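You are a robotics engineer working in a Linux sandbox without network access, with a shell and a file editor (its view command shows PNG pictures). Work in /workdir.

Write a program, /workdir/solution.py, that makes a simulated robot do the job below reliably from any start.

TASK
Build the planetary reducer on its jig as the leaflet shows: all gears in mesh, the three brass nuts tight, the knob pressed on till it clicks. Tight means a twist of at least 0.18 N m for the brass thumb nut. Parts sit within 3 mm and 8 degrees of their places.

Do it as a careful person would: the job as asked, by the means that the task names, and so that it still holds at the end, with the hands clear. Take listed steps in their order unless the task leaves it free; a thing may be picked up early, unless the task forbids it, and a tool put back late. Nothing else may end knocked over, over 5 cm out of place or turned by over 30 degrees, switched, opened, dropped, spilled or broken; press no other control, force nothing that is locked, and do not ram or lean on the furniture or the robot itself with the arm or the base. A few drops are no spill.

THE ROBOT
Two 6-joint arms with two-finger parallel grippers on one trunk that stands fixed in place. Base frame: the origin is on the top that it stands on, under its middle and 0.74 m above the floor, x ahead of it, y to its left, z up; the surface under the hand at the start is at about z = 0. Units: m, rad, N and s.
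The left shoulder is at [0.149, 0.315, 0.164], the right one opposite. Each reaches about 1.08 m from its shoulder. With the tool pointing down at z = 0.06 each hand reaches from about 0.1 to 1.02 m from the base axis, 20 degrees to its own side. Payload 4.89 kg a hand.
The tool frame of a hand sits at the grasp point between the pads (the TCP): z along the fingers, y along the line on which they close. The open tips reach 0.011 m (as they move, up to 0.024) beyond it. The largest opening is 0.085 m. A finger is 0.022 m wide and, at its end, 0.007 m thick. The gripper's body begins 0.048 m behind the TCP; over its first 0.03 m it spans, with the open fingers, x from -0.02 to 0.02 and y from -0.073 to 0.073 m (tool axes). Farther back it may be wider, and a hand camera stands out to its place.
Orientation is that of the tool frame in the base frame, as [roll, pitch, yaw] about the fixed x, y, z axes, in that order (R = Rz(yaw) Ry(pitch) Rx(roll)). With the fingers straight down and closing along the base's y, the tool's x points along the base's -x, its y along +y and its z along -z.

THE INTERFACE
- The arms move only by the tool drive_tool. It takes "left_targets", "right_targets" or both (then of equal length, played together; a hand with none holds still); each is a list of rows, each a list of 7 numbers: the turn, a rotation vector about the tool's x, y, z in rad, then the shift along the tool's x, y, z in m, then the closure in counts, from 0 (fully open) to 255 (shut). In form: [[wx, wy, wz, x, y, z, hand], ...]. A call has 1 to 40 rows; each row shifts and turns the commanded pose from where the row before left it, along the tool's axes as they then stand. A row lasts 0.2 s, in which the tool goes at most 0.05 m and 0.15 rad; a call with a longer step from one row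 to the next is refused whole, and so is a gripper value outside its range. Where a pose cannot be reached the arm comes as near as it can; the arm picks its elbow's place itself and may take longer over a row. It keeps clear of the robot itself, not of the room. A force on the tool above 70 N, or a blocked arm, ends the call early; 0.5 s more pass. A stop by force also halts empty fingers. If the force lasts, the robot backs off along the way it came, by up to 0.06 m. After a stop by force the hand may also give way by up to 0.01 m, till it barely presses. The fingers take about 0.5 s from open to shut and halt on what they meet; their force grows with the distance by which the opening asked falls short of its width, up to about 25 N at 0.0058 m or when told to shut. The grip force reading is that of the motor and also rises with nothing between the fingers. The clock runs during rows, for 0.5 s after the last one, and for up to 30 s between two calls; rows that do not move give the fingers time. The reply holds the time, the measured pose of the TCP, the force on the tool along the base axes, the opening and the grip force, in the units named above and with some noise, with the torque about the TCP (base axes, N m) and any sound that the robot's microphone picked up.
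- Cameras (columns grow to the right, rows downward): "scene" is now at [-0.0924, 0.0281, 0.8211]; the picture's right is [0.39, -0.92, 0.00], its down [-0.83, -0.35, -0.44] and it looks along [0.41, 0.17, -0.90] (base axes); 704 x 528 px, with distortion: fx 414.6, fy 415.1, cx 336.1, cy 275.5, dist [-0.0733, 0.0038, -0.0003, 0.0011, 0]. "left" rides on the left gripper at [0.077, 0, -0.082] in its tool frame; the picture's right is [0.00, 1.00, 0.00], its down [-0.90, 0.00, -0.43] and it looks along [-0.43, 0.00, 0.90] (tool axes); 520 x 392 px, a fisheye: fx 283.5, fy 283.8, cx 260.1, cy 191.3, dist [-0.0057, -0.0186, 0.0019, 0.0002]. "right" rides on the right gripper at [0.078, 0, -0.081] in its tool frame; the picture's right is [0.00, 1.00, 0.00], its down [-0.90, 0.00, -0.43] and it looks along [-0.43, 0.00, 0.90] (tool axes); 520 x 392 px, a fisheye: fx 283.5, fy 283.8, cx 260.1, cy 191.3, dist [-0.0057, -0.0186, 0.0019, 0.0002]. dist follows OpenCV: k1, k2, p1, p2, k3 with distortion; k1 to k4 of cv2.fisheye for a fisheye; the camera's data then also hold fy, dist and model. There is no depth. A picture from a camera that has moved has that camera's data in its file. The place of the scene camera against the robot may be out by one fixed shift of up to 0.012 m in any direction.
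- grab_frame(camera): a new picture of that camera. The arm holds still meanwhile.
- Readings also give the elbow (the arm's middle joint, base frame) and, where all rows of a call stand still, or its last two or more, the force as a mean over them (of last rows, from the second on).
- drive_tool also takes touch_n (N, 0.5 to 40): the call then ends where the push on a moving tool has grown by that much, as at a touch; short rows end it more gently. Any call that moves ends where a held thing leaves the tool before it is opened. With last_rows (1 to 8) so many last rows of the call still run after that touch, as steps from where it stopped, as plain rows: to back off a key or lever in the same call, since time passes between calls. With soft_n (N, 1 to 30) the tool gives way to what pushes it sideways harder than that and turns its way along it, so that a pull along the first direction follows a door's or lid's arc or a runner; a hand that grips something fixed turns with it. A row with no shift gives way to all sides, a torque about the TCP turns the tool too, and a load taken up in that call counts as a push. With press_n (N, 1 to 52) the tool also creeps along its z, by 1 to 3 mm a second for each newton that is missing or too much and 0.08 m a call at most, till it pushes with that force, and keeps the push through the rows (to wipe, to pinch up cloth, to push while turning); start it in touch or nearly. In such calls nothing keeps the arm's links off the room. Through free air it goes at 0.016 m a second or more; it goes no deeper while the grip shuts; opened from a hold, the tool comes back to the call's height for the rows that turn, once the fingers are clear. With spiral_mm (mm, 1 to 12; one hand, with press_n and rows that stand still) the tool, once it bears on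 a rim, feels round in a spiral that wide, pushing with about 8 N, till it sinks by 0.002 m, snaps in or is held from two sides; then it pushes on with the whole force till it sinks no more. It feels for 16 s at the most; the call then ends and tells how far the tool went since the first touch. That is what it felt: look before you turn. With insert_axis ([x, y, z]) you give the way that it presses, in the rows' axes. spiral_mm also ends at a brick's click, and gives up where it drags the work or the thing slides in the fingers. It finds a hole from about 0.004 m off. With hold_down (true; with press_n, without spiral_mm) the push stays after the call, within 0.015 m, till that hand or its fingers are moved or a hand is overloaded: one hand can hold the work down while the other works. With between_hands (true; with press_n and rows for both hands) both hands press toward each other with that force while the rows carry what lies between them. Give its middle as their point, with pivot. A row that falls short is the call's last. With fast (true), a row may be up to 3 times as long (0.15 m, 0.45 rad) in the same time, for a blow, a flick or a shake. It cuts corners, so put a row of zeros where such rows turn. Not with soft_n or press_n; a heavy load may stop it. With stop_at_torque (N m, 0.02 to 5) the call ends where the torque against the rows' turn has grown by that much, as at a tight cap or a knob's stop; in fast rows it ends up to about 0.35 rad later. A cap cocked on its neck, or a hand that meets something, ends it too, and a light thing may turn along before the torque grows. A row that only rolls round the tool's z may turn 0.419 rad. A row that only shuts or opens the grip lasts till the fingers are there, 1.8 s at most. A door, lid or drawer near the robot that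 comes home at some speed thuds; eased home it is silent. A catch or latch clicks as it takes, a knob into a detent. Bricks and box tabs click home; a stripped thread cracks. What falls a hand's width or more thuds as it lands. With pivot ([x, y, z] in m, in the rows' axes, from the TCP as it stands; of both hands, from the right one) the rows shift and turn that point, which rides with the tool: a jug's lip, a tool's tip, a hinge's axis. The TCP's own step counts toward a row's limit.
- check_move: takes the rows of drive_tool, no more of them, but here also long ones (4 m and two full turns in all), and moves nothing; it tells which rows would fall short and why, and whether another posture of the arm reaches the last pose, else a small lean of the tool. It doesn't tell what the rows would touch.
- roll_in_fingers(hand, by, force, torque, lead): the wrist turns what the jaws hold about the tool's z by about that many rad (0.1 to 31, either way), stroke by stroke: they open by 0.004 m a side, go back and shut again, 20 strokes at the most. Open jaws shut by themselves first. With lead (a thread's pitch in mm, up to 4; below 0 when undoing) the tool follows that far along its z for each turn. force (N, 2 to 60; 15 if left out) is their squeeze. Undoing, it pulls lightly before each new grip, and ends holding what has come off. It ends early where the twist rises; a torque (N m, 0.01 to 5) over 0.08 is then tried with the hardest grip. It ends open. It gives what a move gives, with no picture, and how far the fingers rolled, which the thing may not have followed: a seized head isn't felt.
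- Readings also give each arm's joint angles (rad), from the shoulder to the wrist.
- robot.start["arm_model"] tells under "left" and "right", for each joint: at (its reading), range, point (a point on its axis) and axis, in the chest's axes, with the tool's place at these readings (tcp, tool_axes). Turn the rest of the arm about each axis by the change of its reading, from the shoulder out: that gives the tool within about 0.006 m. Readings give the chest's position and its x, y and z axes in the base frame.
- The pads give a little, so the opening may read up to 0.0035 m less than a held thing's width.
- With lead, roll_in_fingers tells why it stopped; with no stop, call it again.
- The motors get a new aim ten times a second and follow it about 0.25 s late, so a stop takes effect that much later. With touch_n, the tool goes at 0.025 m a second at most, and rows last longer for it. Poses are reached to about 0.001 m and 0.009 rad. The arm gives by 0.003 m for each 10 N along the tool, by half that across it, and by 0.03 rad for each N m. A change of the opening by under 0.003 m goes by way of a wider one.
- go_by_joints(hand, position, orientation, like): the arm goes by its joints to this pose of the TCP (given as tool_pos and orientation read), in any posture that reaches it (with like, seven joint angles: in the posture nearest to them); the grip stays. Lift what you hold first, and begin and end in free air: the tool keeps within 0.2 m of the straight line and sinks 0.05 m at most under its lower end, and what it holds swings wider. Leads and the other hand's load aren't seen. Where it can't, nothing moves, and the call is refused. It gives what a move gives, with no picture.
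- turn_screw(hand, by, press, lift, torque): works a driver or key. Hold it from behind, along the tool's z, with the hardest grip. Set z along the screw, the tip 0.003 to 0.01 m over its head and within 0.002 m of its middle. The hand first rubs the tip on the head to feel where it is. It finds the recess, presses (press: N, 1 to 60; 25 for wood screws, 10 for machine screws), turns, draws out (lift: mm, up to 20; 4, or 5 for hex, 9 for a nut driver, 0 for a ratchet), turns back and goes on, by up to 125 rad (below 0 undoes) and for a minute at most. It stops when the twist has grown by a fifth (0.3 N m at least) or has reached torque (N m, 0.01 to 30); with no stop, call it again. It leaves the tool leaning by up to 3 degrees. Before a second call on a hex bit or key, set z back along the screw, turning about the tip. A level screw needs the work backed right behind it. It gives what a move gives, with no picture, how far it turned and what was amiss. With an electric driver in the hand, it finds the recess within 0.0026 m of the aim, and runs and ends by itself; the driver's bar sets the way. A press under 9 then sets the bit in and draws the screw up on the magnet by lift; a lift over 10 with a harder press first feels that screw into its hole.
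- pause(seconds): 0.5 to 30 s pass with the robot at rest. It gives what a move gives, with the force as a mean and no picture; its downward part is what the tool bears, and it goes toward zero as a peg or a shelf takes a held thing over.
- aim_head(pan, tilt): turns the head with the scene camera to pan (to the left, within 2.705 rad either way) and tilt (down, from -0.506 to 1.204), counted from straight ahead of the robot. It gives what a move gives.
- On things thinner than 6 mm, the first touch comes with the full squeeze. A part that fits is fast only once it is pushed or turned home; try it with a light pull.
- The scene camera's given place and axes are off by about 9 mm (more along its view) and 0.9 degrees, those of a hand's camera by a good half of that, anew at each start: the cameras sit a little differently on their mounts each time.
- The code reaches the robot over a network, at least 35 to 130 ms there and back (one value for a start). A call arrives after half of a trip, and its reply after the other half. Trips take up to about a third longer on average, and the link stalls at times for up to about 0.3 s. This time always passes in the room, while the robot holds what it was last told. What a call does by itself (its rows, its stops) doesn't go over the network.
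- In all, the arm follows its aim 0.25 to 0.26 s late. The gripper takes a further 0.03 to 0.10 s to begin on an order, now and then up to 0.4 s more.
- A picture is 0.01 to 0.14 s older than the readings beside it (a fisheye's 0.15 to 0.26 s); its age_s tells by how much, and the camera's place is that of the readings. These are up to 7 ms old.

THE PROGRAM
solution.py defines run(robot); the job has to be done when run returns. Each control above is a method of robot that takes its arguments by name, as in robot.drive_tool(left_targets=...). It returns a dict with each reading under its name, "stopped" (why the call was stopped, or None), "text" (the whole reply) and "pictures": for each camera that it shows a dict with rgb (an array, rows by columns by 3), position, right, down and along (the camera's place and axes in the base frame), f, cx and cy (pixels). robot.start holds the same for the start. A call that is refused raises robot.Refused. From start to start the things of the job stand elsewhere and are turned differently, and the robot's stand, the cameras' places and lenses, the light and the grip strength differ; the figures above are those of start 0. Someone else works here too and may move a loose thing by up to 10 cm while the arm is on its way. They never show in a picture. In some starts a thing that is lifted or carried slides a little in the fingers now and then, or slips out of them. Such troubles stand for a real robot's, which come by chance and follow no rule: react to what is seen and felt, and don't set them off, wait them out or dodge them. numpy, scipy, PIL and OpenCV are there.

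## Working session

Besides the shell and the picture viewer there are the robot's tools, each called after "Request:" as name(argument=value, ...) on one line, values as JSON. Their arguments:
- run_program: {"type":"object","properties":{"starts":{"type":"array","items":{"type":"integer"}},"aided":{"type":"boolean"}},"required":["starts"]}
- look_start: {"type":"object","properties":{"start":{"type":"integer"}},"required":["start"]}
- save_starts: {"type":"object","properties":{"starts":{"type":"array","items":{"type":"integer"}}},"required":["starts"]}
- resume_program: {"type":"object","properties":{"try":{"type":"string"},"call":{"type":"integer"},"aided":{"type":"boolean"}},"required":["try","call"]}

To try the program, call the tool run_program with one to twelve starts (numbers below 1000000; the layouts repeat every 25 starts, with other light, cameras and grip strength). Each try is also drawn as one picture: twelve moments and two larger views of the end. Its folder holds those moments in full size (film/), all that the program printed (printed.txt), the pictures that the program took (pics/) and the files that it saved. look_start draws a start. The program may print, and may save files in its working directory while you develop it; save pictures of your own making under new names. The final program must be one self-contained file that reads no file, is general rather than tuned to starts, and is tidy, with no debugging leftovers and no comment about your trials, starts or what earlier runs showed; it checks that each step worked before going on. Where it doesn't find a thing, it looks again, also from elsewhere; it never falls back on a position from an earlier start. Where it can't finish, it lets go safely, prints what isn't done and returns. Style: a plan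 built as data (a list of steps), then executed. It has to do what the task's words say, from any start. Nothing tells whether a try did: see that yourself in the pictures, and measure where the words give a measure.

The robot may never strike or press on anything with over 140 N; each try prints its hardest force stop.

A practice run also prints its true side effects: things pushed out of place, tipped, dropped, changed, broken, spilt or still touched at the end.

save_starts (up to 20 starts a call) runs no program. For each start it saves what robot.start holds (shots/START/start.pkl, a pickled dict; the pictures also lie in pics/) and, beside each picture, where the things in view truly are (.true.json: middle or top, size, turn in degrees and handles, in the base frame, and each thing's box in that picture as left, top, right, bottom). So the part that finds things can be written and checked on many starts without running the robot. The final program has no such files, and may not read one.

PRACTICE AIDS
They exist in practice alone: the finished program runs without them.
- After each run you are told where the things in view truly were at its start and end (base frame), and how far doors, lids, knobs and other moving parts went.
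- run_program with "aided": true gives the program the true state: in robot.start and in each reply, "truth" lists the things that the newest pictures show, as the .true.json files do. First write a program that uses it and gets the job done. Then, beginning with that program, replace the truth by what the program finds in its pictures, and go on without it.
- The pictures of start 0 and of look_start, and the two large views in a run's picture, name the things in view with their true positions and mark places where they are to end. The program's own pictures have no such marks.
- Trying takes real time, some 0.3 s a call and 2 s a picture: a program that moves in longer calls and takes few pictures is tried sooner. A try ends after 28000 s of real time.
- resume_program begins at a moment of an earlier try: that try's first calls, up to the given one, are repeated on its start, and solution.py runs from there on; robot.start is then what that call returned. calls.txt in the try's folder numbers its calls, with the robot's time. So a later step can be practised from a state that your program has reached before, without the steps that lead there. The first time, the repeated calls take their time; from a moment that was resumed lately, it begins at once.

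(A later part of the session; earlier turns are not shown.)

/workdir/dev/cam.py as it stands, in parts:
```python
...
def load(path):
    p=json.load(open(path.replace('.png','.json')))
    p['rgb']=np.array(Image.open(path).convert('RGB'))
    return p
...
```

Request:
run_program(starts=[0,2,3,4,5,6,7,8,9,10,11,12])

```text
start 0: the program ran to its end; ended at 1831 s after 679 calls; force stops 0; side effects: none; picture: runs/027_start0/film.png
truly, at the start (base frame, m): bearing housing middle [0.434, 0.38, 0.009], turned -76.0 degrees; ball bearing middle [0.188, 0.396, 0.007], turned 28.0 degrees; output carrier middle [0.298, 0.29, 0.019], turned -25.0 degrees; middle carrier middle [0.163, -0.136, 0.015], turned -59.0 degrees; sun gear middle [0.282, 0.078, 0.017], turned -20.0 degrees; reducer cover middle [0.518, -0.158, 0.004], turned 139.0 degrees; ring gear middle [0.446, 0.564, 0.01], turned 44.0 degrees; planet gear middle [0.333, -0.105, 0.006], turned 145.0 degrees; planet gear middle [0.103, 0.082, 0.006], turned -35.0 degrees; planet gear middle [0.147, 0.211, 0.006], turned 115.0 degrees; ring gear middle [0.206, 0.562, 0.01], turned -107.0 degrees; planet gear middle [0.199, 0.33, 0.006], turned 167.0 degrees; planet gear middle [0.402, 0.246, 0.006], turned 135.0 degrees; planet gear middle [0.395, 0.049, 0.006], turned -8.0 degrees; input knob middle [0.134, 0.142, 0.009], turned 52.0 degrees; brass thumb nut middle [0.431, 0.115, 0.008], turned 163.0 degrees
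truly, at the end (base frame, m): bearing housing middle [0.29, 0.186, 0.023], turned 30.0 degrees; sun gear middle [0.293, 0.18, 0.072], turned 114.0 degrees; reducer cover middle [0.289, 0.187, 0.073], turned 30.0 degrees; ring gear middle [0.289, 0.173, 0.059], turned 150.0 degrees; ring gear middle [0.29, 0.186, 0.04], turned 30.0 degrees; input knob middle [0.293, 0.18, 0.088], turned 108.0 degrees; brass thumb nut middle [0.267, 0.225, 0.084], turned 3.0 degrees; brass thumb nut middle [0.345, 0.18, 0.084], turned -111.0 degrees; brass thumb nut middle [0.267, 0.135, 0.084], turned -156.0 degrees
housing: the fingers missed the housing
The reducer is built.

start 2: the program ran to its end; ended at 254 s after 96 calls; force stops 0; side effects: none; picture: runs/027_start2/film.png
truly, at the start (base frame, m): bearing housing middle [0.434, 0.154, 0.009], turned -99.0 degrees; ball bearing middle [0.31, -0.096, 0.007], turned -154.0 degrees; output carrier middle [0.156, 0.307, 0.019], turned 70.0 degrees; middle carrier middle [0.174, 0.057, 0.015], turned -33.0 degrees; sun gear middle [0.262, -0.029, 0.017], turned -62.0 degrees; reducer cover middle [0.508, -0.255, 0.004], turned 109.0 degrees; ring gear middle [0.472, 0.458, 0.01], turned -36.0 degrees; planet gear middle [0.154, 0.156, 0.006], turned 135.0 degrees; planet gear middle [0.326, -0.256, 0.006], turned -141.0 degrees; planet gear middle [0.119, -0.16, 0.006], turned -11.0 degrees; ring gear middle [0.202, 0.443, 0.01], turned 40.0 degrees; planet gear middle [0.437, 0.039, 0.006], turned -138.0 degrees; planet gear middle [0.203, -0.148, 0.006], turned -63.0 degrees; planet gear middle [0.155, -0.035, 0.006], turned 36.0 degrees; input knob middle [0.071, -0.06, 0.009], turned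 91.0 degrees; brass thumb nut middle [0.39, -0.086, 0.008], turned 22.0 degrees
truly, at the end (base frame, m): bearing housing middle [0.289, 0.087, 0.023], turned 30.0 degrees; ball bearing middle [0.293, 0.08, 0.025], turned 146.0 degrees; output carrier middle [0.157, 0.307, 0.019], turned 70.0 degrees; middle carrier middle [0.174, 0.057, 0.015], turned -33.0 degrees; sun gear middle [0.262, -0.029, 0.017], turned -62.0 degrees; reducer cover middle [0.508, -0.255, 0.004], turned 109.0 degrees; ring gear middle [0.472, 0.458, 0.01], turned -36.0 degrees; planet gear middle [0.154, 0.156, 0.006], turned 135.0 degrees; planet gear middle [0.326, -0.256, 0.006], turned -141.0 degrees; planet gear middle [0.119, -0.16, 0.006], turned -11.0 degrees; ring gear middle [0.202, 0.443, 0.01], turned 40.0 degrees; planet gear middle [0.437, 0.039, 0.006], turned -138.0 degrees; planet gear middle [0.203, -0.148, 0.006], turned -63.0 degrees; planet gear middle [0.155, -0.035, 0.006], turned 36.0 degrees; input knob middle [0.071, -0.06, 0.009], turned 91.0 degrees; brass thumb nut middle [0.39, -0.086, 0.008], turned 22.0 degrees
output carrier: the right arm has no clear way to [0.157 0.247 0.086]
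output carrier: the right arm has no clear way to [0.157 0.247 0.086]
output carrier: the right arm has no clear way to [0.157 0.247 0.086]
output carrier: the right arm has no clear way to [0.157 0.247 0.086]
output carrier: the right arm has no clear way to [0.157 0.247 0.086]
output carrier: the right arm has no clear way to [0.157 0.247 0.086]
output carrier: the right arm has no clear way to [0.157 0.247 0.086]
output carrier: the right arm has no clear way to [0.157 0.247 0.086]
output carrier: the right arm has no clear way to [0.157 0.247 0.086]
output carrier: the right arm has no clear way to [0.157 0.247 0.086]
Stopped: the output carrier could not be put in.  Not done: output carrier, ring, planet, planet, planet, middle carrier, ring, planet, planet, planet, sun, cover, nut, nut, nut, knob.

start 3: the program ran to its end; ended at 2261 s after 876 calls; force stops 0; side effects: none; picture: runs/027_start3/film.png
truly, at the start (base frame, m): bearing housing middle [0.422, 0.492, 0.009], turned -86.0 degrees; ball bearing middle [0.157, 0.21, 0.007], turned -35.0 degrees; output carrier middle [0.297, 0.701, 0.019], turned -171.0 degrees; middle carrier middle [0.026, 0.204, 0.015], turned 121.0 degrees; sun gear middle [0.313, 0.412, 0.017], turned 31.0 degrees; reducer cover middle [0.517, -0.017, 0.004], turned 73.0 degrees; ring gear middle [0.462, 0.663, 0.01], turned -159.0 degrees; planet gear middle [0.188, 0.039, 0.006], turned -145.0 degrees; planet gear middle [0.182, 0.409, 0.006], turned 125.0 degrees; planet gear middle [0.369, 0.038, 0.006], turned -17.0 degrees; ring gear middle [0.162, 0.57, 0.01], turned 111.0 degrees; planet gear middle [0.358, 0.233, 0.006], turned -172.0 degrees; planet gear middle [0.428, 0.273, 0.006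], turned -137.0 degrees; planet gear middle [0.467, 0.16, 0.006], turned -44.0 degrees; input knob middle [0.267, 0.229, 0.009], turned 13.0 degrees; brass thumb nut middle [0.438, 0.353, 0.008], turned 43.0 degrees
truly, at the end (base frame, m): bearing housing middle [0.289, 0.337, 0.023], turned 30.0 degrees; reducer cover middle [0.289, 0.337, 0.073], turned 30.0 degrees; ring gear middle [0.289, 0.323, 0.059], turned 150.0 degrees; ring gear middle [0.289, 0.323, 0.04], turned 150.0 degrees; input knob middle [0.294, 0.33, 0.088], turned -17.0 degrees; brass thumb nut middle [0.267, 0.375, 0.084], turned -3.0 degrees; brass thumb nut middle [0.267, 0.285, 0.084], turned 173.0 degrees; brass thumb nut middle [0.345, 0.33, 0.084], turned -5.0 degrees
output carrier: the output carrier has been moved
sun: the sun does not go in
sun: the sun has slid in the fingers
sun: the sun has slid in the fingers
The reducer is built.

start 4: the program ran to its end; ended at 1705 s after 651 calls; force stops 0; side effects: none; picture: runs/027_start4/film.png
truly, at the start (base frame, m): bearing housing middle [0.42, 0.343, 0.009], turned -88.0 degrees; ball bearing middle [0.201, 0.177, 0.007], turned 90.0 degrees; output carrier middle [0.275, 0.263, 0.019], turned 132.0 degrees; middle carrier middle [0.33, 0.066, 0.015], turned 54.0 degrees; sun gear middle [0.237, -0.19, 0.017], turned 86.0 degrees; reducer cover middle [0.461, -0.154, 0.004], turned -3.0 degrees; ring gear middle [0.457, 0.521, 0.01], turned -64.0 degrees; planet gear middle [0.441, 0.058, 0.006], turned -50.0 degrees; planet gear middle [0.434, 0.196, 0.006], turned 109.0 degrees; planet gear middle [0.104, -0.015, 0.006], turned 1.0 degrees; ring gear middle [0.257, 0.581, 0.01], turned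 166.0 degrees; planet gear middle [0.173, -0.012, 0.006], turned -112.0 degrees; planet gear middle [0.334, -0.044, 0.006], turned 83.0 degrees; planet gear middle [0.223, -0.048, 0.006], turned 74.0 degrees; input knob middle [0.363, -0.144, 0.009], turned -97.0 degrees; brass thumb nut middle [0.129, 0.139, 0.008], turned 24.0 degrees
truly, at the end (base frame, m): bearing housing middle [0.289, 0.187, 0.023], turned 30.0 degrees; reducer cover middle [0.289, 0.186, 0.073], turned 30.0 degrees; ring gear middle [0.289, 0.187, 0.04], turned 30.0 degrees; ring gear middle [0.301, 0.179, 0.059], turned -90.0 degrees; input knob middle [0.293, 0.179, 0.088], turned 173.0 degrees; brass thumb nut middle [0.267, 0.225, 0.084], turned -36.0 degrees; brass thumb nut middle [0.345, 0.18, 0.084], turned 84.0 degrees; brass thumb nut middle [0.267, 0.135, 0.084], turned 176.0 degrees
The reducer is built.

start 5: the program ran to its end; ended at 377 s after 127 calls; force stops 0; side effects: none; picture: runs/027_start5/film.png
truly, at the start (base frame, m): bearing housing middle [0.412, 0.452, 0.009], turned 65.0 degrees; ball bearing middle [0.17, 0.478, 0.007], turned 87.0 degrees; output carrier middle [0.189, 0.541, 0.019], turned -179.0 degrees; middle carrier middle [0.16, 0.205, 0.015], turned 69.0 degrees; sun gear middle [0.405, 0.271, 0.017], turned -35.0 degrees; reducer cover middle [0.188, 0.005, 0.004], turned 112.0 degrees; ring gear middle [0.392, 0.749, 0.01], turned -33.0 degrees; planet gear middle [0.246, 0.109, 0.006], turned 92.0 degrees; planet gear middle [0.37, -0.006, 0.006], turned 85.0 degrees; planet gear middle [0.44, 0.069, 0.006], turned -129.0 degrees; ring gear middle [0.071, 0.688, 0.01], turned 5.0 degrees; planet gear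 middle [0.22, 0.281, 0.006], turned -11.0 degrees; planet gear middle [0.21, 0.398, 0.006], turned -11.0 degrees; planet gear middle [0.332, 0.165, 0.006], turned 12.0 degrees; input knob middle [0.334, 0.276, 0.009], turned 116.0 degrees; brass thumb nut middle [0.089, 0.301, 0.008], turned 162.0 degrees
truly, at the end (base frame, m): bearing housing middle [0.289, 0.373, 0.023], turned 150.0 degrees; ball bearing middle [0.169, 0.477, 0.016], turned 40.0 degrees; output carrier middle [0.189, 0.541, 0.019], turned -179.0 degrees; middle carrier middle [0.16, 0.205, 0.015], turned 69.0 degrees; sun gear middle [0.405, 0.271, 0.017], turned -35.0 degrees; reducer cover middle [0.188, 0.005, 0.004], turned 112.0 degrees; ring gear middle [0.392, 0.749, 0.01], turned -33.0 degrees; planet gear middle [0.246, 0.109, 0.006], turned 92.0 degrees; planet gear middle [0.37, -0.006, 0.006], turned 85.0 degrees; planet gear middle [0.44, 0.069, 0.006], turned -129.0 degrees; ring gear middle [0.071, 0.688, 0.01], turned 5.0 degrees; planet gear middle [0.22, 0.281, 0.006], turned -11.0 degrees; planet gear middle [0.21, 0.398, 0.006], turned -11.0 degrees; planet gear middle [0.332, 0.165, 0.006], turned 12.0 degrees; input knob middle [0.334, 0.276, 0.009], turned 116.0 degrees; brass thumb nut middle [0.089, 0.301, 0.008], turned 162.0 degrees
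bearing: the part slipped out of the fingers
bearing: the arm fell short of its aim
Stopped: no bearing was found.  Not done: bearing, output carrier, ring, planet, planet, planet, middle carrier, ring, planet, planet, planet, sun, cover, nut, nut, nut, knob.

start 6: the program ran to its end; ended at 428 s after 158 calls; force stops 0; side effects: none; picture: runs/027_start6/film.png
truly, at the start (base frame, m): bearing housing middle [0.391, 0.449, 0.009], turned -88.0 degrees; ball bearing middle [0.306, 0.181, 0.007], turned -169.0 degrees; output carrier middle [0.342, 0.673, 0.019], turned 16.0 degrees; middle carrier middle [0.396, 0.213, 0.015], turned -54.0 degrees; sun gear middle [0.283, -0.021, 0.017], turned -93.0 degrees; reducer cover middle [0.453, -0.01, 0.004], turned -98.0 degrees; ring gear middle [0.468, 0.596, 0.01], turned -69.0 degrees; planet gear middle [0.285, 0.052, 0.006], turned 138.0 degrees; planet gear middle [0.27, -0.088, 0.006], turned 125.0 degrees; planet gear middle [0.181, 0.23, 0.006], turned -129.0 degrees; ring gear middle [0.072, 0.581, 0.01], turned 29.0 degrees; planet gear middle [0.188, 0.38, 0.006], turned 156.0 degrees; planet gear middle [0.131, 0.278, 0.006], turned -172.0 degrees; planet gear middle [0.235, 0.186, 0.006], turned -11.0 degrees; input knob middle [0.344, 0.096, 0.009], turned -8.0 degrees; brass thumb nut middle [0.197, 0.289, 0.008], turned 159.0 degrees
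truly, at the end (base frame, m): bearing housing middle [0.301, 0.28, 0.023], turned -90.0 degrees; output carrier middle [0.294, 0.28, 0.029], turned -121.0 degrees; middle carrier middle [0.396, 0.213, 0.015], turned -54.0 degrees; sun gear middle [0.283, -0.021, 0.017], turned -93.0 degrees; reducer cover middle [0.453, -0.01, 0.004], turned -98.0 degrees; ring gear middle [0.608, -0.054, 0.01], turned -69.0 degrees; planet gear middle [0.285, 0.052, 0.006], turned 138.0 degrees; planet gear middle [0.27, -0.088, 0.006], turned 125.0 degrees; planet gear middle [0.181, 0.23, 0.006], turned -129.0 degrees; ring gear middle [0.072, 0.585, 0.01], turned 34.0 degrees; planet gear middle [0.188, 0.38, 0.006], turned 156.0 degrees; planet gear middle [0.131, 0.278, 0.006], turned -172.0 degrees; planet gear middle [0.235, 0.186, 0.006], turned -11.0 degrees; input knob middle [0.344, 0.096, 0.009], turned -8.0 degrees; brass thumb nut middle [0.197, 0.289, 0.008], turned 159.0 degrees; brass thumb nut middle [0.442, 0.292, 0.008], turned 98.0 degrees
ring: the left arm has no clear way to [0.149 0.042 0.075]
ring: the left arm has no clear way to [0.149 0.042 0.075]
ring: the left arm has no clear way to [0.149 0.042 0.075]
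ring: the left arm has no clear way to [0.149 0.042 0.075]
ring: the left arm has no clear way to [0.149 0.042 0.075]
ring: the left arm has no clear way to [0.149 0.042 0.075]
ring: the left arm has no clear way to [0.149 0.042 0.075]
ring: the left arm has no clear way to [0.149 0.042 0.075]
ring: the left arm has no clear way to [0.149 0.042 0.075]
ring: the left arm has no clear way to [0.149 0.042 0.075]
Stopped: the ring could not be put in.  Not done: ring, planet, planet, planet, middle carrier, ring, planet, planet, planet, sun, cover, nut, nut, nut, knob.

start 7: the program ran to its end; ended at 1847 s after 699 calls; force stops 0; side effects: none; picture: runs/027_start7/film.png
truly, at the start (base frame, m): bearing housing middle [0.419, 0.248, 0.009], turned 155.0 degrees; ball bearing middle [0.188, 0.145, 0.007], turned -128.0 degrees; output carrier middle [0.109, 0.036, 0.019], turned 161.0 degrees; middle carrier middle [0.358, -0.304, 0.015], turned -1.0 degrees; sun gear middle [0.435, 0.088, 0.017], turned -108.0 degrees; reducer cover middle [0.422, -0.183, 0.004], turned 135.0 degrees; ring gear middle [0.533, 0.439, 0.01], turned -83.0 degrees; planet gear middle [0.388, 0.007, 0.006], turned -36.0 degrees; planet gear middle [0.313, -0.17, 0.006], turned -161.0 degrees; planet gear middle [0.457, 0.008, 0.006], turned 124.0 degrees; ring gear middle [0.282, 0.417, 0.01], turned -108.0 degrees; planet gear middle [0.255, -0.168, 0.006], turned 66.0 degrees; planet gear middle [0.428, -0.293, 0.006], turned 10.0 degrees; planet gear middle [0.246, -0.271, 0.006], turned -4.0 degrees; input knob middle [0.182, -0.062, 0.009], turned -138.0 degrees; brass thumb nut middle [0.297, 0.177, 0.008], turned -95.0 degrees
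truly, at the end (base frame, m): bearing housing middle [0.3, 0.08, 0.023], turned -90.0 degrees; reducer cover middle [0.29, 0.073, 0.073], turned 150.0 degrees; ring gear middle [0.301, 0.08, 0.059], turned -90.0 degrees; ring gear middle [0.301, 0.08, 0.04], turned -90.0 degrees; input knob middle [0.293, 0.08, 0.088], turned -167.0 degrees; brass thumb nut middle [0.267, 0.125, 0.084], turned -177.0 degrees; brass thumb nut middle [0.267, 0.035, 0.084], turned 130.0 degrees; brass thumb nut middle [0.345, 0.08, 0.084], turned -52.0 degrees
planet: the part slipped out of the fingers
The reducer is built.

start 8: the program ran to its end; ended at 280 s after 73 calls; force stops 0; side effects: none; picture: runs/027_start8/film.png
truly, at the start (base frame, m): bearing housing middle [0.41, 0.377, 0.009], turned -93.0 degrees; ball bearing middle [0.405, 0.527, 0.007], turned -57.0 degrees; output carrier middle [0.132, 0.288, 0.019], turned -47.0 degrees; middle carrier middle [0.443, 0.116, 0.015], turned 52.0 degrees; sun gear middle [0.13, 0.049, 0.017], turned 43.0 degrees; reducer cover middle [0.445, -0.03, 0.004], turned -95.0 degrees; ring gear middle [0.471, 0.657, 0.01], turned 127.0 degrees; planet gear middle [0.242, 0.167, 0.006], turned -159.0 degrees; planet gear middle [0.235, 0.111, 0.006], turned 6.0 degrees; planet gear middle [0.422, -0.126, 0.006], turned -172.0 degrees; ring gear middle [0.16, 0.726, 0.01], turned 62.0 degrees; planet gear middle [0.21, -0.097, 0.006], turned -152.0 degrees; planet gear middle [0.224, 0.064, 0.006], turned -113.0 degrees; planet gear middle [0.125, 0.19, 0.006], turned -134.0 degrees; input knob middle [0.299, -0.005, 0.009], turned 34.0 degrees; brass thumb nut middle [0.132, 0.506, 0.008], turned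 63.0 degrees
truly, at the end (base frame, m): bearing housing middle [0.416, 0.382, 0.009], turned -95.0 degrees; ball bearing middle [0.405, 0.527, 0.007], turned -57.0 degrees; output carrier middle [0.132, 0.288, 0.019], turned -47.0 degrees; middle carrier middle [0.443, 0.116, 0.015], turned 52.0 degrees; sun gear middle [0.13, 0.049, 0.017], turned 43.0 degrees; reducer cover middle [0.445, -0.03, 0.004], turned -95.0 degrees; ring gear middle [0.471, 0.657, 0.01], turned 127.0 degrees; planet gear middle [0.242, 0.167, 0.006], turned -159.0 degrees; planet gear middle [0.235, 0.111, 0.006], turned 6.0 degrees; planet gear middle [0.422, -0.126, 0.006], turned -172.0 degrees; ring gear middle [0.16, 0.726, 0.01], turned 62.0 degrees; planet gear middle [0.21, -0.097, 0.006], turned -152.0 degrees; planet gear middle [0.224, 0.064, 0.006], turned -113.0 degrees; planet gear middle [0.125, 0.19, 0.006], turned -134.0 degrees; input knob middle [0.299, -0.005, 0.009], turned 34.0 degrees; brass thumb nut middle [0.132, 0.506, 0.008], turned 63.0 degrees
housing: the part slipped out of the fingers
Stopped: no housing was found.  Not done: housing, bearing, output carrier, ring, planet, planet, planet, middle carrier, ring, planet, planet, planet, sun, cover, nut, nut, nut, knob.

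start 9: the program ran to its end; ended at 376 s after 149 calls; force stops 0; side effects: none; picture: runs/027_start9/film.png
truly, at the start (base frame, m): bearing housing middle [0.432, 0.376, 0.009], turned -88.0 degrees; ball bearing middle [0.253, 0.014, 0.007], turned -46.0 degrees; output carrier middle [0.243, 0.365, 0.018], turned 75.0 degrees; middle carrier middle [0.334, 0.037, 0.015], turned -156.0 degrees; sun gear middle [0.263, 0.069, 0.017], turned -15.0 degrees; reducer cover middle [0.551, -0.135, 0.004], turned 135.0 degrees; ring gear middle [0.49, 0.571, 0.01], turned -29.0 degrees; planet gear middle [0.198, 0.188, 0.006], turned 17.0 degrees; planet gear middle [0.187, -0.011, 0.006], turned 77.0 degrees; planet gear middle [0.079, 0.022, 0.006], turned 90.0 degrees; ring gear middle [0.225, 0.505, 0.01], turned 49.0 degrees; planet gear middle [0.254, -0.206, 0.006], turned 1.0 degrees; planet gear middle [0.337, -0.085, 0.006], turned -138.0 degrees; planet gear middle [0.405, 0.027, 0.006], turned 14.0 degrees; input knob middle [0.224, 0.273, 0.009], turned 175.0 degrees; brass thumb nut middle [0.414, 0.156, 0.008], turned -9.0 degrees
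truly, at the end (base frame, m): bearing housing middle [0.29, 0.173, 0.023], turned 150.0 degrees; ball bearing middle [0.294, 0.18, 0.031], turned 68.0 degrees; output carrier middle [0.243, 0.365, 0.018], turned 75.0 degrees; middle carrier middle [0.334, 0.037, 0.015], turned -156.0 degrees; sun gear middle [0.263, 0.069, 0.017], turned -15.0 degrees; reducer cover middle [0.551, -0.135, 0.004], turned 135.0 degrees; ring gear middle [0.49, 0.571, 0.01], turned -29.0 degrees; planet gear middle [0.198, 0.188, 0.006], turned 17.0 degrees; planet gear middle [0.187, -0.011, 0.006], turned 77.0 degrees; planet gear middle [0.079, 0.022, 0.006], turned 90.0 degrees; ring gear middle [0.225, 0.505, 0.01], turned 49.0 degrees; planet gear middle [0.254, -0.206, 0.006], turned 1.0 degrees; planet gear middle [0.337, -0.085, 0.006], turned -138.0 degrees; planet gear middle [0.405, 0.027, 0.006], turned 14.0 degrees; input knob middle [0.224, 0.273, 0.009], turned 175.0 degrees; brass thumb nut middle [0.414, 0.156, 0.008], turned -9.0 degrees
housing: the part slipped out of the fingers
bearing: the part slipped out of the fingers
Stopped: no bearing was found.  Not done: bearing, output carrier, ring, planet, planet, planet, middle carrier, ring, planet, planet, planet, sun, cover, nut, nut, nut, knob.

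start 10: the program ran to its end; ended at 317 s after 123 calls; force stops 0; side effects: none; picture: runs/027_start10/film.png
truly, at the start (base frame, m): bearing housing middle [0.423, 0.466, 0.009], turned -119.0 degrees; ball bearing middle [0.312, 0.153, 0.007], turned -169.0 degrees; output carrier middle [0.172, 0.513, 0.018], turned -102.0 degrees; middle carrier middle [0.307, 0.013, 0.015], turned 150.0 degrees; sun gear middle [0.182, 0.162, 0.017], turned 169.0 degrees; reducer cover middle [0.232, -0.12, 0.004], turned 1.0 degrees; ring gear middle [0.473, 0.608, 0.01], turned 180.0 degrees; planet gear middle [0.438, 0.01, 0.006], turned 7.0 degrees; planet gear middle [0.2, 0.291, 0.006], turned 80.0 degrees; planet gear middle [0.414, 0.15, 0.006], turned -70.0 degrees; ring gear middle [0.168, 0.681, 0.01], turned 165.0 degrees; planet gear middle [0.173, 0.241, 0.006], turned 56.0 degrees; planet gear middle [0.396, 0.2, 0.006], turned -153.0 degrees; planet gear middle [0.248, 0.181, 0.006], turned 2.0 degrees; input knob middle [0.391, 0.349, 0.009], turned -44.0 degrees; brass thumb nut middle [0.441, 0.283, 0.008], turned 167.0 degrees
truly, at the end (base frame, m): bearing housing middle [0.301, 0.28, 0.023], turned -90.0 degrees; ball bearing middle [0.293, 0.28, 0.025], turned -139.0 degrees; output carrier middle [0.172, 0.513, 0.018], turned -102.0 degrees; middle carrier middle [0.307, 0.013, 0.015], turned 150.0 degrees; sun gear middle [0.182, 0.162, 0.017], turned 169.0 degrees; reducer cover middle [0.232, -0.12, 0.004], turned 1.0 degrees; ring gear middle [0.473, 0.608, 0.01], turned 180.0 degrees; planet gear middle [0.438, 0.01, 0.006], turned 7.0 degrees; planet gear middle [0.2, 0.291, 0.006], turned 80.0 degrees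; planet gear middle [0.414, 0.15, 0.006], turned -70.0 degrees; ring gear middle [0.168, 0.681, 0.01], turned 165.0 degrees; planet gear middle [0.173, 0.241, 0.006], turned 56.0 degrees; planet gear middle [0.396, 0.2, 0.006], turned -153.0 degrees; planet gear middle [0.248, 0.181, 0.006], turned 2.0 degrees; input knob middle [0.391, 0.349, 0.009], turned -44.0 degrees; brass thumb nut middle [0.441, 0.283, 0.008], turned 167.0 degrees
output carrier: neither hand can take the output carrier
output carrier: neither hand can take the output carrier
output carrier: neither hand can take the output carrier
output carrier: neither hand can take the output carrier
output carrier: neither hand can take the output carrier
output carrier: neither hand can take the output carrier
output carrier: neither hand can take the output carrier
output carrier: neither hand can take the output carrier
output carrier: neither hand can take the output carrier
output carrier: neither hand can take the output carrier
Stopped: the output carrier could not be put in.  Not done: output carrier, ring, planet, planet, planet, middle carrier, ring, planet, planet, planet, sun, cover, nut, nut, nut, knob.

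start 11: the program ran to its end; ended at 378 s after 142 calls; force stops 0; side effects: none; picture: runs/027_start11/film.png
truly, at the start (base frame, m): bearing housing middle [0.397, 0.448, 0.009], turned -90.0 degrees; ball bearing middle [0.406, 0.289, 0.007], turned -113.0 degrees; output carrier middle [0.221, 0.365, 0.019], turned -12.0 degrees; middle carrier middle [0.154, 0.159, 0.015], turned 148.0 degrees; sun gear middle [0.557, 0.004, 0.017], turned -122.0 degrees; reducer cover middle [0.375, -0.016, 0.004], turned 122.0 degrees; ring gear middle [0.539, 0.59, 0.01], turned 15.0 degrees; planet gear middle [0.247, 0.152, 0.006], turned -78.0 degrees; planet gear middle [0.436, 0.199, 0.006], turned 130.0 degrees; planet gear middle [0.122, -0.004, 0.006], turned -69.0 degrees; ring gear middle [0.127, 0.568, 0.01], turned 43.0 degrees; planet gear middle [0.462, 0.331, 0.006], turned 5.0 degrees; planet gear middle [0.381, -0.121, 0.006], turned -7.0 degrees; planet gear middle [0.321, 0.141, 0.006], turned -19.0 degrees; input knob middle [0.415, 0.356, 0.009], turned -8.0 degrees; brass thumb nut middle [0.134, 0.303, 0.008], turned -65.0 degrees
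truly, at the end (base frame, m): bearing housing middle [0.301, 0.28, 0.023], turned -90.0 degrees; output carrier middle [0.294, 0.279, 0.029], turned -120.0 degrees; middle carrier middle [0.154, 0.159, 0.015], turned 148.0 degrees; sun gear middle [0.557, 0.004, 0.017], turned -122.0 degrees; reducer cover middle [0.375, -0.016, 0.004], turned 122.0 degrees; ring gear middle [0.539, 0.59, 0.01], turned 15.0 degrees; planet gear middle [0.247, 0.152, 0.006], turned -78.0 degrees; planet gear middle [0.436, 0.199, 0.006], turned 130.0 degrees; planet gear middle [0.122, -0.004, 0.006], turned -69.0 degrees; ring gear middle [0.126, 0.571, 0.01], turned 48.0 degrees; planet gear middle [0.462, 0.331, 0.006], turned 5.0 degrees; planet gear middle [0.381, -0.121, 0.006], turned -7.0 degrees; planet gear middle [0.321, 0.141, 0.006], turned -19.0 degrees; input knob middle [0.415, 0.356, 0.009], turned -8.0 degrees; brass thumb nut middle [0.134, 0.303, 0.008], turned -65.0 degrees; brass thumb nut middle [0.195, 0.274, 0.008], turned -154.0 degrees
bearing: the bearing has been moved
ring: the left arm has no clear way to [0.194 0.05  0.074]
ring: the left arm has no clear way to [0.194 0.05  0.074]
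ring: the left arm has no clear way to [0.194 0.05  0.074]
ring: the left arm has no clear way to [0.194 0.05  0.074]
ring: the left arm has no clear way to [0.194 0.05  0.074]
ring: the left arm has no clear way to [0.194 0.05  0.074]
ring: the left arm has no clear way to [0.194 0.05  0.074]
ring: the left arm has no clear way to [0.194 0.05  0.074]
ring: the left arm has no clear way to [0.194 0.05  0.074]
ring: the left arm has no clear way to [0.194 0.05  0.074]
Stopped: the ring could not be put in.  Not done: ring, planet, planet, planet, middle carrier, ring, planet, planet, planet, sun, cover, nut, nut, nut, knob.

start 12: the program ran to its end; ended at 621 s after 298 calls; force stops 0; side effects: none; picture: runs/027_start12/film.png
truly, at the start (base frame, m): bearing housing middle [0.404, 0.395, 0.009], turned 176.0 degrees; ball bearing middle [0.169, 0.371, 0.007], turned -31.0 degrees; output carrier middle [0.481, 0.505, 0.019], turned -171.0 degrees; middle carrier middle [0.425, 0.139, 0.015], turned -136.0 degrees; sun gear middle [0.184, -0.157, 0.017], turned -82.0 degrees; reducer cover middle [0.404, -0.137, 0.004], turned -93.0 degrees; ring gear middle [0.341, 0.563, 0.01], turned 52.0 degrees; planet gear middle [0.243, -0.032, 0.006], turned -50.0 degrees; planet gear middle [0.338, 0.065, 0.006], turned 55.0 degrees; planet gear middle [0.204, 0.033, 0.006], turned 145.0 degrees; ring gear middle [0.164, 0.222, 0.01], turned -133.0 degrees; planet gear middle [0.255, 0.027, 0.006], turned 22.0 degrees; planet gear middle [0.315, -0.018, 0.006], turned 92.0 degrees; planet gear middle [0.242, -0.169, 0.006], turned -71.0 degrees; input knob middle [0.388, 0.227, 0.009], turned -8.0 degrees; brass thumb nut middle [0.21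, 0.442, 0.008], turned 111.0 degrees
truly, at the end (base frame, m): bearing housing middle [0.301, 0.179, 0.023], turned -90.0 degrees; output carrier middle [0.293, 0.18, 0.029], turned 1.0 degrees; middle carrier middle [0.293, 0.179, 0.052], turned -117.0 degrees; sun gear middle [0.184, -0.157, 0.017], turned -82.0 degrees; reducer cover middle [0.404, -0.137, 0.004], turned -93.0 degrees; ring gear middle [0.342, 0.562, 0.01], turned 53.0 degrees; planet gear middle [0.243, -0.032, 0.006], turned -50.0 degrees; planet gear middle [0.317, 0.18, 0.043], turned -31.0 degrees; planet gear middle [0.282, 0.159, 0.043], turned 119.0 degrees; ring gear middle [0.301, 0.18, 0.041], turned -90.0 degrees; planet gear middle [0.315, -0.018, 0.006], turned 92.0 degrees; planet gear middle [0.242, -0.169, 0.006], turned -71.0 degrees; input knob middle [0.388, 0.227, 0.009], turned -8.0 degrees; brass thumb nut middle [0.21, 0.442, 0.008], turned 111.0 degrees; brass thumb nut middle [0.446, 0.234, 0.008], turned -163.0 degrees; brass thumb nut middle [0.345, 0.276, 0.008], turned -84.0 degrees
ring: the left arm has no clear way to [0.125 0.162 0.078]
ring: the left arm has no clear way to [0.125 0.162 0.078]
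ring: the left arm has no clear way to [0.125 0.162 0.078]
ring: the left arm has no clear way to [0.125 0.162 0.078]
ring: the left arm has no clear way to [0.125 0.162 0.078]
ring: the left arm has no clear way to [0.125 0.162 0.078]
ring: the left arm has no clear way to [0.125 0.162 0.078]
ring: the left arm has no clear way to [0.125 0.162 0.078]
ring: the left arm has no clear way to [0.125 0.162 0.078]
ring: the left arm has no clear way to [0.125 0.162 0.078]
Stopped: the ring could not be put in.  Not done: ring, planet, planet, planet, sun, cover, nut, nut, nut, knob.
```

```bash
cd /workdir; for k in 0 3 4 7; do echo == $k; grep -E '# (twist|pull|top|check|weak)' runs/027_start$k/log.txt | awk '{ if($2=="check") printf "c%s ",$3; else if($2=="top") printf "t%s ",$3; else printf "[%s %s %s %s] ",$2,$3,$4,$5 } END{print ""}'; grep checkpoint runs/027_start$k/log.txt | tail -1; done; echo; dev/lg 027_start8 'STEP 0' 50 200
```

```text
== 0
[checkpoint 0 real 161] c0.89 [checkpoint 1 real 323] c0.89 [checkpoint 2 real 421] c0.84 [checkpoint 3 real 494] c0.82 [checkpoint 4 real 623] t-0.59 c0.95 [checkpoint 5 real 720] t-0.39 c0.91 [checkpoint 6 real 834] t-0.59 c0.95 [checkpoint 7 real 914] c0.78 [checkpoint 8 real 1036] c0.81 [checkpoint 9 real 1141] t-0.49 c0.96 [checkpoint 10 real 1291] t-0.49 c0.94 [checkpoint 11 real 1417] t-0.69 c0.92 [checkpoint 12 real 1556] c0.79 [checkpoint 13 real 1658] c0.98 [checkpoint 14 real 1789] t-0.69 c0.78 [checkpoint 15 real 2281] t-0.59 c0.92 [checkpoint 16 real 2852] t-0.29 c0.98 [checkpoint 17 real 3307] t0.81 c0.99 [twist 0 0. -0.09] [twist 0 -0.86 0.05] [twist 0 -1.43 -0.03] [twist 0 -1.95 -0.02] [twist 0 -2.35 0.13] [twist 1 -0.4 0.14] [twist 1 -0.92 0.11] [twist 1 -1.32 0.09] [twist 1 -1.83 0.09] [twist 1 -2.41 0.06] [twist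 2 -0.4 0.05] [twist 2 -1.2 0.15] [twist 2 -1.49 0.11] [twist 2 -1.89 0.08] [twist 2 -2.75 -0.02] [pull True 0.51 [0.1] 
   # checkpoint 17 real 3307
== 3
[checkpoint 0 real 172] c0.82 [checkpoint 1 real 327] c0.83 [checkpoint 2 real 422] c0.84 [checkpoint 3 real 553] c0.78 [checkpoint 4 real 707] t-0.29 c0.93 [checkpoint 5 real 813] t-0.49 c0.93 [checkpoint 6 real 960] t-0.69 c0.84 [checkpoint 7 real 1042] c0.74 [checkpoint 8 real 1126] c0.66 [checkpoint 9 real 1263] t-0.49 c0.92 [checkpoint 10 real 1374] t-0.59 c0.93 [checkpoint 11 real 1511] t-0.39 c0.94 [checkpoint 12 real 1648] c0.75 [checkpoint 13 real 3432] c0.89 [checkpoint 14 real 3657] t-0.39 c0.98 [checkpoint 15 real 4020] t-0.49 c1. [checkpoint 16 real 4302] t-0.39 c0.81 [checkpoint 17 real 4573] t0.61 c1. [twist 0 -0.17 0.05] [twist 0 -0.46 0.03] [twist 0 -0.86 0.01] [twist 0 -1.66 0.03] [twist 0 -1.95 0.09] [twist 1 -0.34 0.14] [twist 1 -0.63 0.01] [twist 1 -1.15 0.11] [twist 1 -1.6 0.06] [twist 1 -2.12 0.13] [twist 2 -0.29 0.02] [twist 2 -0.57 0.1] [twist 2 -1.38 0.12] [twist 2 -1.66 0.11] [twist 2 -2.64 0.1] 
   # checkpoint 17 real 4573
== 4
[checkpoint 0 real 164] c0.88 [checkpoint 1 real 254] c0.79 [checkpoint 2 real 320] c0.88 [checkpoint 3 real 413] c0.84 [checkpoint 4 real 528] t-0.39 c0.97 [checkpoint 5 real 608] t-0.59 c0.95 [checkpoint 6 real 694] t-0.59 c0.97 [checkpoint 7 real 774] c0.73 [checkpoint 8 real 831] c0.72 [checkpoint 9 real 957] t-0.59 c0.96 [checkpoint 10 real 1081] t-0.49 c0.91 [checkpoint 11 real 1225] t-0.59 c0.98 [checkpoint 12 real 1515] c0.78 [checkpoint 13 real 1709] c0.93 [checkpoint 14 real 1774] t-0.49 c0.94 [checkpoint 15 real 2134] t-0.69 c0.91 [checkpoint 16 real 2601] t-0.39 c0.91 [checkpoint 17 real 3003] t0.81 c1. [twist 0 -0.29 0.12] [twist 0 -0.97 0.1] [twist 0 -1.32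 0.07] [twist 0 -2.12 0.12] [twist 0 -2.41 0.09] [twist 1 -0.29 0.01] [twist 1 -0.97 0.06] [twist 1 -1.2 0.1] [twist 1 -2.01 0.1] [twist 1 -2.29 0.04] [twist 2 -0.34 0.02] [twist 2 -1.09 0.11] [twist 2 -1.38 0.05] [twist 2 -2.18 -0.03] [twist 2 -2.46 0.04] 
   # checkpoint 17 real 3003
== 7
[checkpoint 0 real 146] c0.96 [checkpoint 1 real 290] c0.84 [checkpoint 2 real 361] c0.87 [checkpoint 3 real 428] c0.82 [checkpoint 4 real 501] t-0.49 c1. [checkpoint 5 real 585] t-0.49 c0.99 [checkpoint 6 real 689] t-0.29 c0.95 [checkpoint 7 real 781] c0.85 [checkpoint 8 real 844] c0.74 [checkpoint 9 real 944] t-0.69 c0.98 [checkpoint 10 real 1025] t-0.79 c1. [checkpoint 11 real 1195] t-0.49 c1. [checkpoint 12 real 1604] c0.77 [checkpoint 13 real 1828] c0.95 [checkpoint 14 real 2274] t-0.49 c0.98 [checkpoint 15 real 2904] t-0.39 c0.99 [checkpoint 16 real 3575] t-0.29 c0.95 [checkpoint 17 real 3832] t0.71 c1. [twist 0 -0.52 0.08] [twist 0 -1.03 0.11] [twist 0 -1.55 0.06] [twist 0 -2.01 0.05] [twist 0 -2.64 -0.01] [twist 1 -0.4 0.2] [twist 1 -0.8 0.19] [twist 1 -1.2 0.17] [twist 1 -1.72 0.1] [twist 1 -2.29 0.17] [twist 2 -0.52 -0.01] [twist 2 -1.03 -0.02] [twist 2 -1.55 -0.11] [twist 2 -2.01 0.02] [twist 2 -2.41 0.01] [pull True 0.61 [] 
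   # checkpoint 17 real 3832

 # STEP 0 housing
34 t112.3 {left: 22} p[315.4 380.9 672.8] o[0.1 -157.3] F[-0.67 -0.06 0.2] T[0.04 0.01 0.01] w0.0855 
35 t120.9 {40} p[426.1 369.9 88.1] o[0.2 157.1] F[0.5 -0.1 -0.3] T[0.0 0.01 -0.02] w0.0849 
36 t122.5 {5} p[426.3 369.6 88.1] o[0.0 157.1] F[0.06 0.15 0.1] T[0.04 0.01 0.01] w0.0849 
 # examine housing 1. [0.4021 0.3773 0. ] {'housing': 0.93} [0.4026 0.3771 0. ] [-3.59 0. ]
 # hold merit 0.01
38 t127.2 {1} p[426.3 369.6 88.0] o[0.0 157.6] F[0.26 -0.12 0.01] T[-0.01 0.01 -0.01] w0.0185 
39 t130.4 {13} p[434.7 401.9 76.8] o[0.1 126.5] F[0.01 0.06 0.14] T[0.02 -0.01 0.01] w0.0185 
 # examine housing 1. [0.4026 0.3771 0. ] {'housing': 0.82} [0.4027 0.3769 0. ] [-3.58 0. ]
41 t133.8 {10 t6 S} p[433.4 401.4 42.3] o[0.1 126.5] F[0.5 -0.6 -0.5] T[0.0 -0.02 -0.02] w0.0185 
42 t135.3 {4 t4 S} p[434.6 399.3 31.8] o[0.1 126.5] F[0.6 0.2 -0.4] T[-0.03 0.02 -0.02] w0.0185 
43 t136.3 {2 t4 S} p[433.3 400.8 30.3] o[0.1 126.5] F[0.2 -0.2 -0.1] T[-0.01 0.02 -0.02] w0.0185 
44 t137.3 {2 t4 S} p[434.7 401.1 31.7] o[0.1 126.5] F[0.5 0.1 0.2] T[-0.01 -0.03 -0.02] w0.0185 
45 t138.3 {1} p[434.8 401.1 31.6] o[0.1 126.5] F[0.32 0.03 -0.02] T[-0.06 0.01 -0.02] w0.0085 
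 # grip housing 0.01 [ 0.14 -40.67 31.54] [ 0. -39.7 31.28]
46 t140.1 {6 S} p[434.3 401.0 76.6] o[0.1 126.5] F[-1.0 -0.2 0.0] T[-0.01 -0.05 0.02] w0.0 
47 t140.9 {2} p[434.4 401.0 76.5] o[0.1 126.5] F[-0.56 0.83 0.16] T[-0.04 0.0 -0.02] w0.0 stopped in row 1: the held thing left the tool
 # TROUBLE the part slipped out of the fingers
48 t141.9 {1} p[434.4 401.0 76.4] o[0.1 126.5] F[-0.13 -0.04 0.06] T[-0.01 -0.01 -0.03] w0.0186 
49 t144.1 {11 S} p[433.6 399.2 132.1] o[0.0 126.5] F[1.5 0.7 -0.5] T[-0.01 0.0 -0.03] w0.0186 right hand out of reach approached as far as the arm can: row 8 (row 8: joint 3 at its end (1 is at the sh
50 t147.7 {left: 10} p[247.9 243.4 673.2] o[0.2 168.2] F[-0.12 -0.25 -0.27] T[0.03 -0.01 -0.02] w0.0855 
51 t150.4 {left: 10} p[314.8 381.6 674.2] o[0.0 -157.3] F[0.07 0.7 0.14] T[-0.05 0.01 0.02] w0.0855 
52 t155.6 {left: 10} p[247.9 243.3 672.2] o[0.1 168.3] F[-0.09 -0.5 -0.13] T[0.0 0.02 -0.03] w0.0855 
53 t158.3 {left: 10} p[316.5 381.2 673.8] o[0.0 -157.3] F[-0.06 0.82 0.32] T[0.03 0.02 -0.02] w0.0855 
54 t161.1 {left: 10} p[249.6 245.8 673.1] o[0.1 168.2] F[0.06 -0.67 -0.19] T[-0.01 -0.02 -0.01] w0.0855 
55 t163.8 {left: 10} p[316.7 381.9 673.3] o[0.1 -157.2] F[0.02 0.82 0.23] T[-0.01 -0.02 0.0] w0.0855 
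56 t170.2 {left: 19} p[38.8 678.0 672.3] o[-0.1 -54.0] F[-0.67 0.33 0.32] T[-0.03 -0.03 0.0] w0.0855 
57 t174.8 {left: 19} p[314.8 383.2 673.0] o[-0.1 -157.3] F[-0.26 -0.55 -0.33] T[-0.02 -0.04 0.01] w0.0855 
58 t180.6 {left: 24} p[292.3 378.0 237.7] o[17.3 179.9] F[0.01 0.05 -0.37] T[0.04 -0.03 0.03] w0.0855 
60 t185.8 {left: 21} p[315.9 381.7 674.1] o[0.2 -157.4] F[-0.1 0.4 0.39] T[-0.03 0.03 -0.01] w0.0855 
61 t195.6 {left: 10} p[247.6 245.5 673.7] o[0.2 168.4] F[-0.07 -0.64 -0.23] T[-0.01 0.02 -0.02] w0.0855 
62 t198.4 {left: 10} p[313.2 382.8 673.3] o[0.1 -157.2] F[0.03 0.52 0.15] T[-0.01 0.02 0.02] w0.0855 
63 t213.7 {left: 10} p[248.9 247.3 674.2] o[0.1 168.4] F[-0.16 -0.52 -0.02] T[-0.02 0.0 -0.02] w0.0855 
64 t216.6 {left: 10} p[314.7 384.3 672.8] o[0.2 -157.4] F[0.32 0.75 0.38] T[0.0 0.02 0.03] w0.0855 
65 t219.9 {left: 10} p[247.6 246.2 673.5] o[0.2 168.3] F[-0.27 -0.28 0.13] T[0.01 0.01 0.01] w0.0855 
66 t222.7 {left: 10} p[314.9 383.4 673.2] o[0.0 -157.4] F[-0.03 0.49 0.24] T[-0.03 -0.01 0.04] w0.0855 
67 t257.7 {left: 22} p[241.5 563.1 297.8] o[17.2 -54.1] F[-0.07 0.01 -0.17] T[-0.04 -0.03 -0.03] w0.0855 
69 t262.9 {left: 19} p[315.4 385.3 673.5] o[0.0 -157.4] F[-0.05 -0.17 0.68] T[-0.04 -0.01 -0.04] w0.0855 
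70 t270.4 {left: 31} p[289.0 846.7 141.0] o[17.2 -112.6] F[0.01 0.07 -0.18] T[-0.01 -0.02 -0.02] w0.0855 
 # examine housing 0.56 [0.2999 0.8766 0. ] {'housing': 0.1}
 # GAVE UP no housing was found
72 t273.7 {7 S} p[433.5 398.3 137.3] o[0.0 126.5] F[-0.2 -0.1 -0.2] T[0.02 0.0 0.01] w0.0186 right hand out of reach approached as far as the arm can: row 1 (row 1: joint 3 at its end (1 is at the sho
73 t279.9 {left: 28} p[314.1 388.0 671.6] o[0.2 -157.0] F[-0.62 -0.18 0.34] T[0.0 0.04 -0.02] w0.0855 
```

```bash
cd /workdir && grep roll_in runs/027_start4/log.txt | tail -4 | cut -c1-420; for k in 2 6 11 12; do echo == $k; grep -B9 -m1 TROUBLE runs/027_start$k/log.txt | grep -v ' pic ' | tail -7 | sed 's/  */ /g' | cut -c1-170; done; grep -m1 -A6 -B3 'TROUBLE the left' runs/027_start11/log.txt | cut -c1-170; python3 -c "
import pickle; s=pickle.load(open('shots/0/start.pkl','rb')); print(s['arm_model']['left']['range'], s['arm_model']['right']['range'])"; cat dev/mock.py
```

```text
526 t1338.7 roll_in_fingers {hand: right by: 31.0 lead: 1.0 torque: 0.27} p[267.1 225.0 108.7] o[179.9 -0.4 -114.2] F[0.12 0.02 0.02] T[-0.02 0.0 0.03] w0.0385 fingers rolled: 3.211 / strokes: 4 / stopped: the twist at the wrist rose to the torque asked for
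552 t1437.7 roll_in_fingers {hand: right by: 31.0 lead: 1.0 torque: 0.27} p[267.2 134.9 111.3] o[-179.5 -0.6 89.8] F[0.21 0.25 0.12] T[0.01 0.0 0.01] w0.0392 fingers rolled: 18.326 / strokes: 7
553 t1506.3 roll_in_fingers {hand: right by: 31.0 lead: 1.0 torque: 0.27} p[266.9 135.0 109.0] o[179.8 -0.6 89.5] F[0.12 0.19 0.1] T[-0.05 0.0 0.02] w0.0383 fingers rolled: 18.85 / strokes: 7
554 t1538.8 roll_in_fingers {hand: right by: 31.0 lead: 1.0 torque: 0.27} p[267.3 134.9 108.3] o[179.7 0.3 -113.6] F[0.19 0.09 -0.06] T[-0.03 0.01 0.02] w0.0383 fingers rolled: 3.211 / strokes: 4 / stopped: the twist at the wrist rose to the torque asked for
== 2
87 t226.6 {right: 6 touch_n: 4 soft_n: 20} p[160.6 305.2 41.0] o[179.9 14.2 -20.2] F[-0.1 -0.2 0.2] T[0.01 0.0 0.01] w0.0677 
88 t228.1 {right: 1} p[160.7 304.7 41.2] o[179.9 14.2 -20.2] F[0.19 -0.1 0.16] T[0.02 0.01 -0.03] w0.0588 
 # grip output carrier 0.06 [ 5.72 -0.21 41.05] [ 5.49 -0. 40.84]
89 t229.9 {right: 6 soft_n: 20} p[160.1 304.9 86.7] o[-180.0 14.2 -20.2] F[-0.6 -0.4 0.1] T[0.03 -0.01 0.04] w0.0588 
90 t231.0 {right: 2} p[160.1 304.9 86.5] o[-180.0 14.2 -20.2] F[-0.29 -0.26 -0.55] T[0.0 0.0 0.02] w0.0588 
 # in hand 0.75 0.78 True [-0.1307 0.0056 -0.0842] [ 0.1293 0.2919 -0.5281]
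 # TROUBLE the right arm has no clear way to [0.157 0.247 0.086]
== 6
151 t391.1 {left: 2 touch_n: 4 soft_n: 20} p[41.5 595.5 30.4] o[179.7 28.8 73.8] F[-0.6 -0.6 -0.5] T[0.0 0.0 -0.03] w0.021 
152 t392.1 {left: 1} p[41.5 595.6 30.5] o[179.8 28.8 73.9] F[-0.22 -0.04 0.45] T[0.01 0.04 0.01] w0.0115 
 # grip ring 0.01 [ 4.65 38.56 32.38] [ 4.31 38.6 32.2 ]
153 t393.9 {left: 6 soft_n: 20} p[41.3 595.6 74.6] o[179.8 28.8 73.9] F[0.3 -0.8 0.2] T[-0.03 -0.01 0.0] w0.0115 
154 t394.9 {left: 2} p[41.2 595.7 74.5] o[179.8 28.8 73.9] F[-0.1 -0.07 -0.53] T[-0.03 0.03 0.02] w0.0115 
 # in hand 0.88 0.46 True [ 2.81 0.07 -2.78] [-2.97 -0.14 -3.99]
 # TROUBLE the left arm has no clear way to [0.149 0.042 0.075]
== 11
59 t171.0 {right: 13} p[430.5 289.5 87.2] o[179.9 0.1 179.9] F[-0.02 0.02 0.18] T[-0.02 0.03 0.02] w0.0189 
 # examine bearing 1. [0.4061 0.2899 0. ] {'bearing': 0.86} [0.4061 0.2892 0. ] [-0.0715 0. ]
 # hold merit 0.01
61 t174.3 {right: 1} p[430.5 289.5 87.2] o[179.9 0.1 179.9] F[-0.13 0.02 -0.38] T[0.0 -0.01 -0.01] w0.0416 
62 t178.1 {right: 16} p[406.3 289.5 75.3] o[180.0 0.2 119.8] F[0.16 -0.29 -0.32] T[0.0 0.0 0.02] w0.0416 
 # examine bearing 1. [0.4061 0.2892 0. ] {'bearing': 0.0}
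 # TROUBLE the bearing has been moved
== 12
290 t588.6 {left: 5 touch_n: 4 soft_n: 20} p[362.2 593.6 33.6] o[179.9 -0.1 -22.4] F[-1.2 0.2 -0.2] T[-0.01 -0.02 -0.02] w0.021 
291 t589.5 {left: 1} p[362.2 593.6 33.7] o[179.9 -0.1 -22.4] F[-0.14 -0.27 0.42] T[0.05 -0.03 -0.01] w0.011 
 # grip ring 0.01 [-0.69 38.48 33.76] [ 0. 38.6 33.3]
292 t591.4 {left: 6 soft_n: 20} p[362.0 592.6 78.0] o[179.9 -0.1 -22.4] F[-1.2 0.1 -0.1] T[0.04 -0.03 0.03] w0.011 
293 t592.3 {left: 2} p[362.1 592.7 77.8] o[179.9 -0.1 -22.3] F[-0.03 0.1 -0.54] T[0.0 -0.02 0.02] w0.011 
 # in hand 0.8 0.92 True [-0.1884 0.4637 -0.7004] [-0.6273 -0.3361 -0.0023]
 # TROUBLE the left arm has no clear way to [0.125 0.162 0.078]
138 t343.8  {left: 2} p[93.9 575.4 75.1] o[180.0 28.6 88.2] F[-0.01 -0.11 -0.68] T[0.01 0.04 0.01] w0.0115 
139 pic left
   # in hand 0.83 0.4 True [ 2.34  0.13 -2.19] [-3.06 -0.16 -4.18]
   # TROUBLE the left arm has no clear way to [0.194 0.05  0.074]
   # TROUBLE the left arm has no clear way to [0.194 0.05  0.074]
   # TROUBLE the left arm has no clear way to [0.194 0.05  0.074]
   # TROUBLE the left arm has no clear way to [0.194 0.05  0.074]
   # TROUBLE the left arm has no clear way to [0.194 0.05  0.074]
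   # TROUBLE the left arm has no clear way to [0.194 0.05  0.074]
   # TROUBLE the left arm has no clear way to [0.194 0.05  0.074]
[[-2.96706, 2.96706], [-1.65806, 1.95477], [0.0, 0.0], [0.03491, 2.86234], [-1.15192, 4.76475], [-2.96706, 2.96706], [-3.05433, 3.05433]] [[-2.96706, 2.96706], [-1.65806, 1.95477], [0.0, 0.0], [0.03491, 2.86234], [-1.15192, 4.76475], [-2.96706, 2.96706], [-3.05433, 3.05433]]
from lib import *
class Mock:
    """kinematic stand-in: no contact, blank pictures"""
    class Refused(Exception): pass
    def __init__(s,n):
        s.start=pickle.load(open(f'/workdir/shots/{n}/start.pkl','rb')); s.st=dict(s.start); s.ch={h:Chain(s.start['arm_model'][h]) for h in('left','right')}
        s.pose={h:Pose(np.array(s.start[h+'_tool_pos']),Rotation.from_euler('xyz',s.start[h+'_orientation']).as_matrix()) for h in s.ch}; s.rows=0; s.calls=0
    def drive_tool(s,left_targets=None,right_targets=None,**o):
        s.calls+=1
        for h,rows in (('left',left_targets),('right',right_targets)):
            if rows is None: continue
            assert len(rows)<=40
            for r in rows:
                s.rows+=1
                if norm(np.array(r[3:6]))>0.0501 or norm(np.array(r[:3]))>0.1501: raise s.Refused('long row %s'%np.round(r,3))
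                s.pose[h]=s.pose[h]@Pose(np.array(r[3:6]),turned(r[:3]))
            q=s.ch[h].inverse([s.pose[h]])[0]
            s.st[h+'_tool_pos']=s.pose[h].p; s.st[h+'_orientation']=Rotation.from_matrix(s.pose[h].R).as_euler('xyz'); s.st[h+'_joint angles']=np.insert(q,2,0); s.st[h+'_grip_width']=OPEN*(1-r[6]/255)
        return dict(s.st,stopped=None,text='')
    def grab_frame(s,camera):
        p=dict(s.start['pictures'][camera]); T=s.pose[camera]; A=_C@T.R.T
        p.update(position=T.apply(CAMERA_IN_TOOL),right=A[0],down=A[1],along=A[2]); return dict(s.st,pictures={camera:p})
from lib import _C
```

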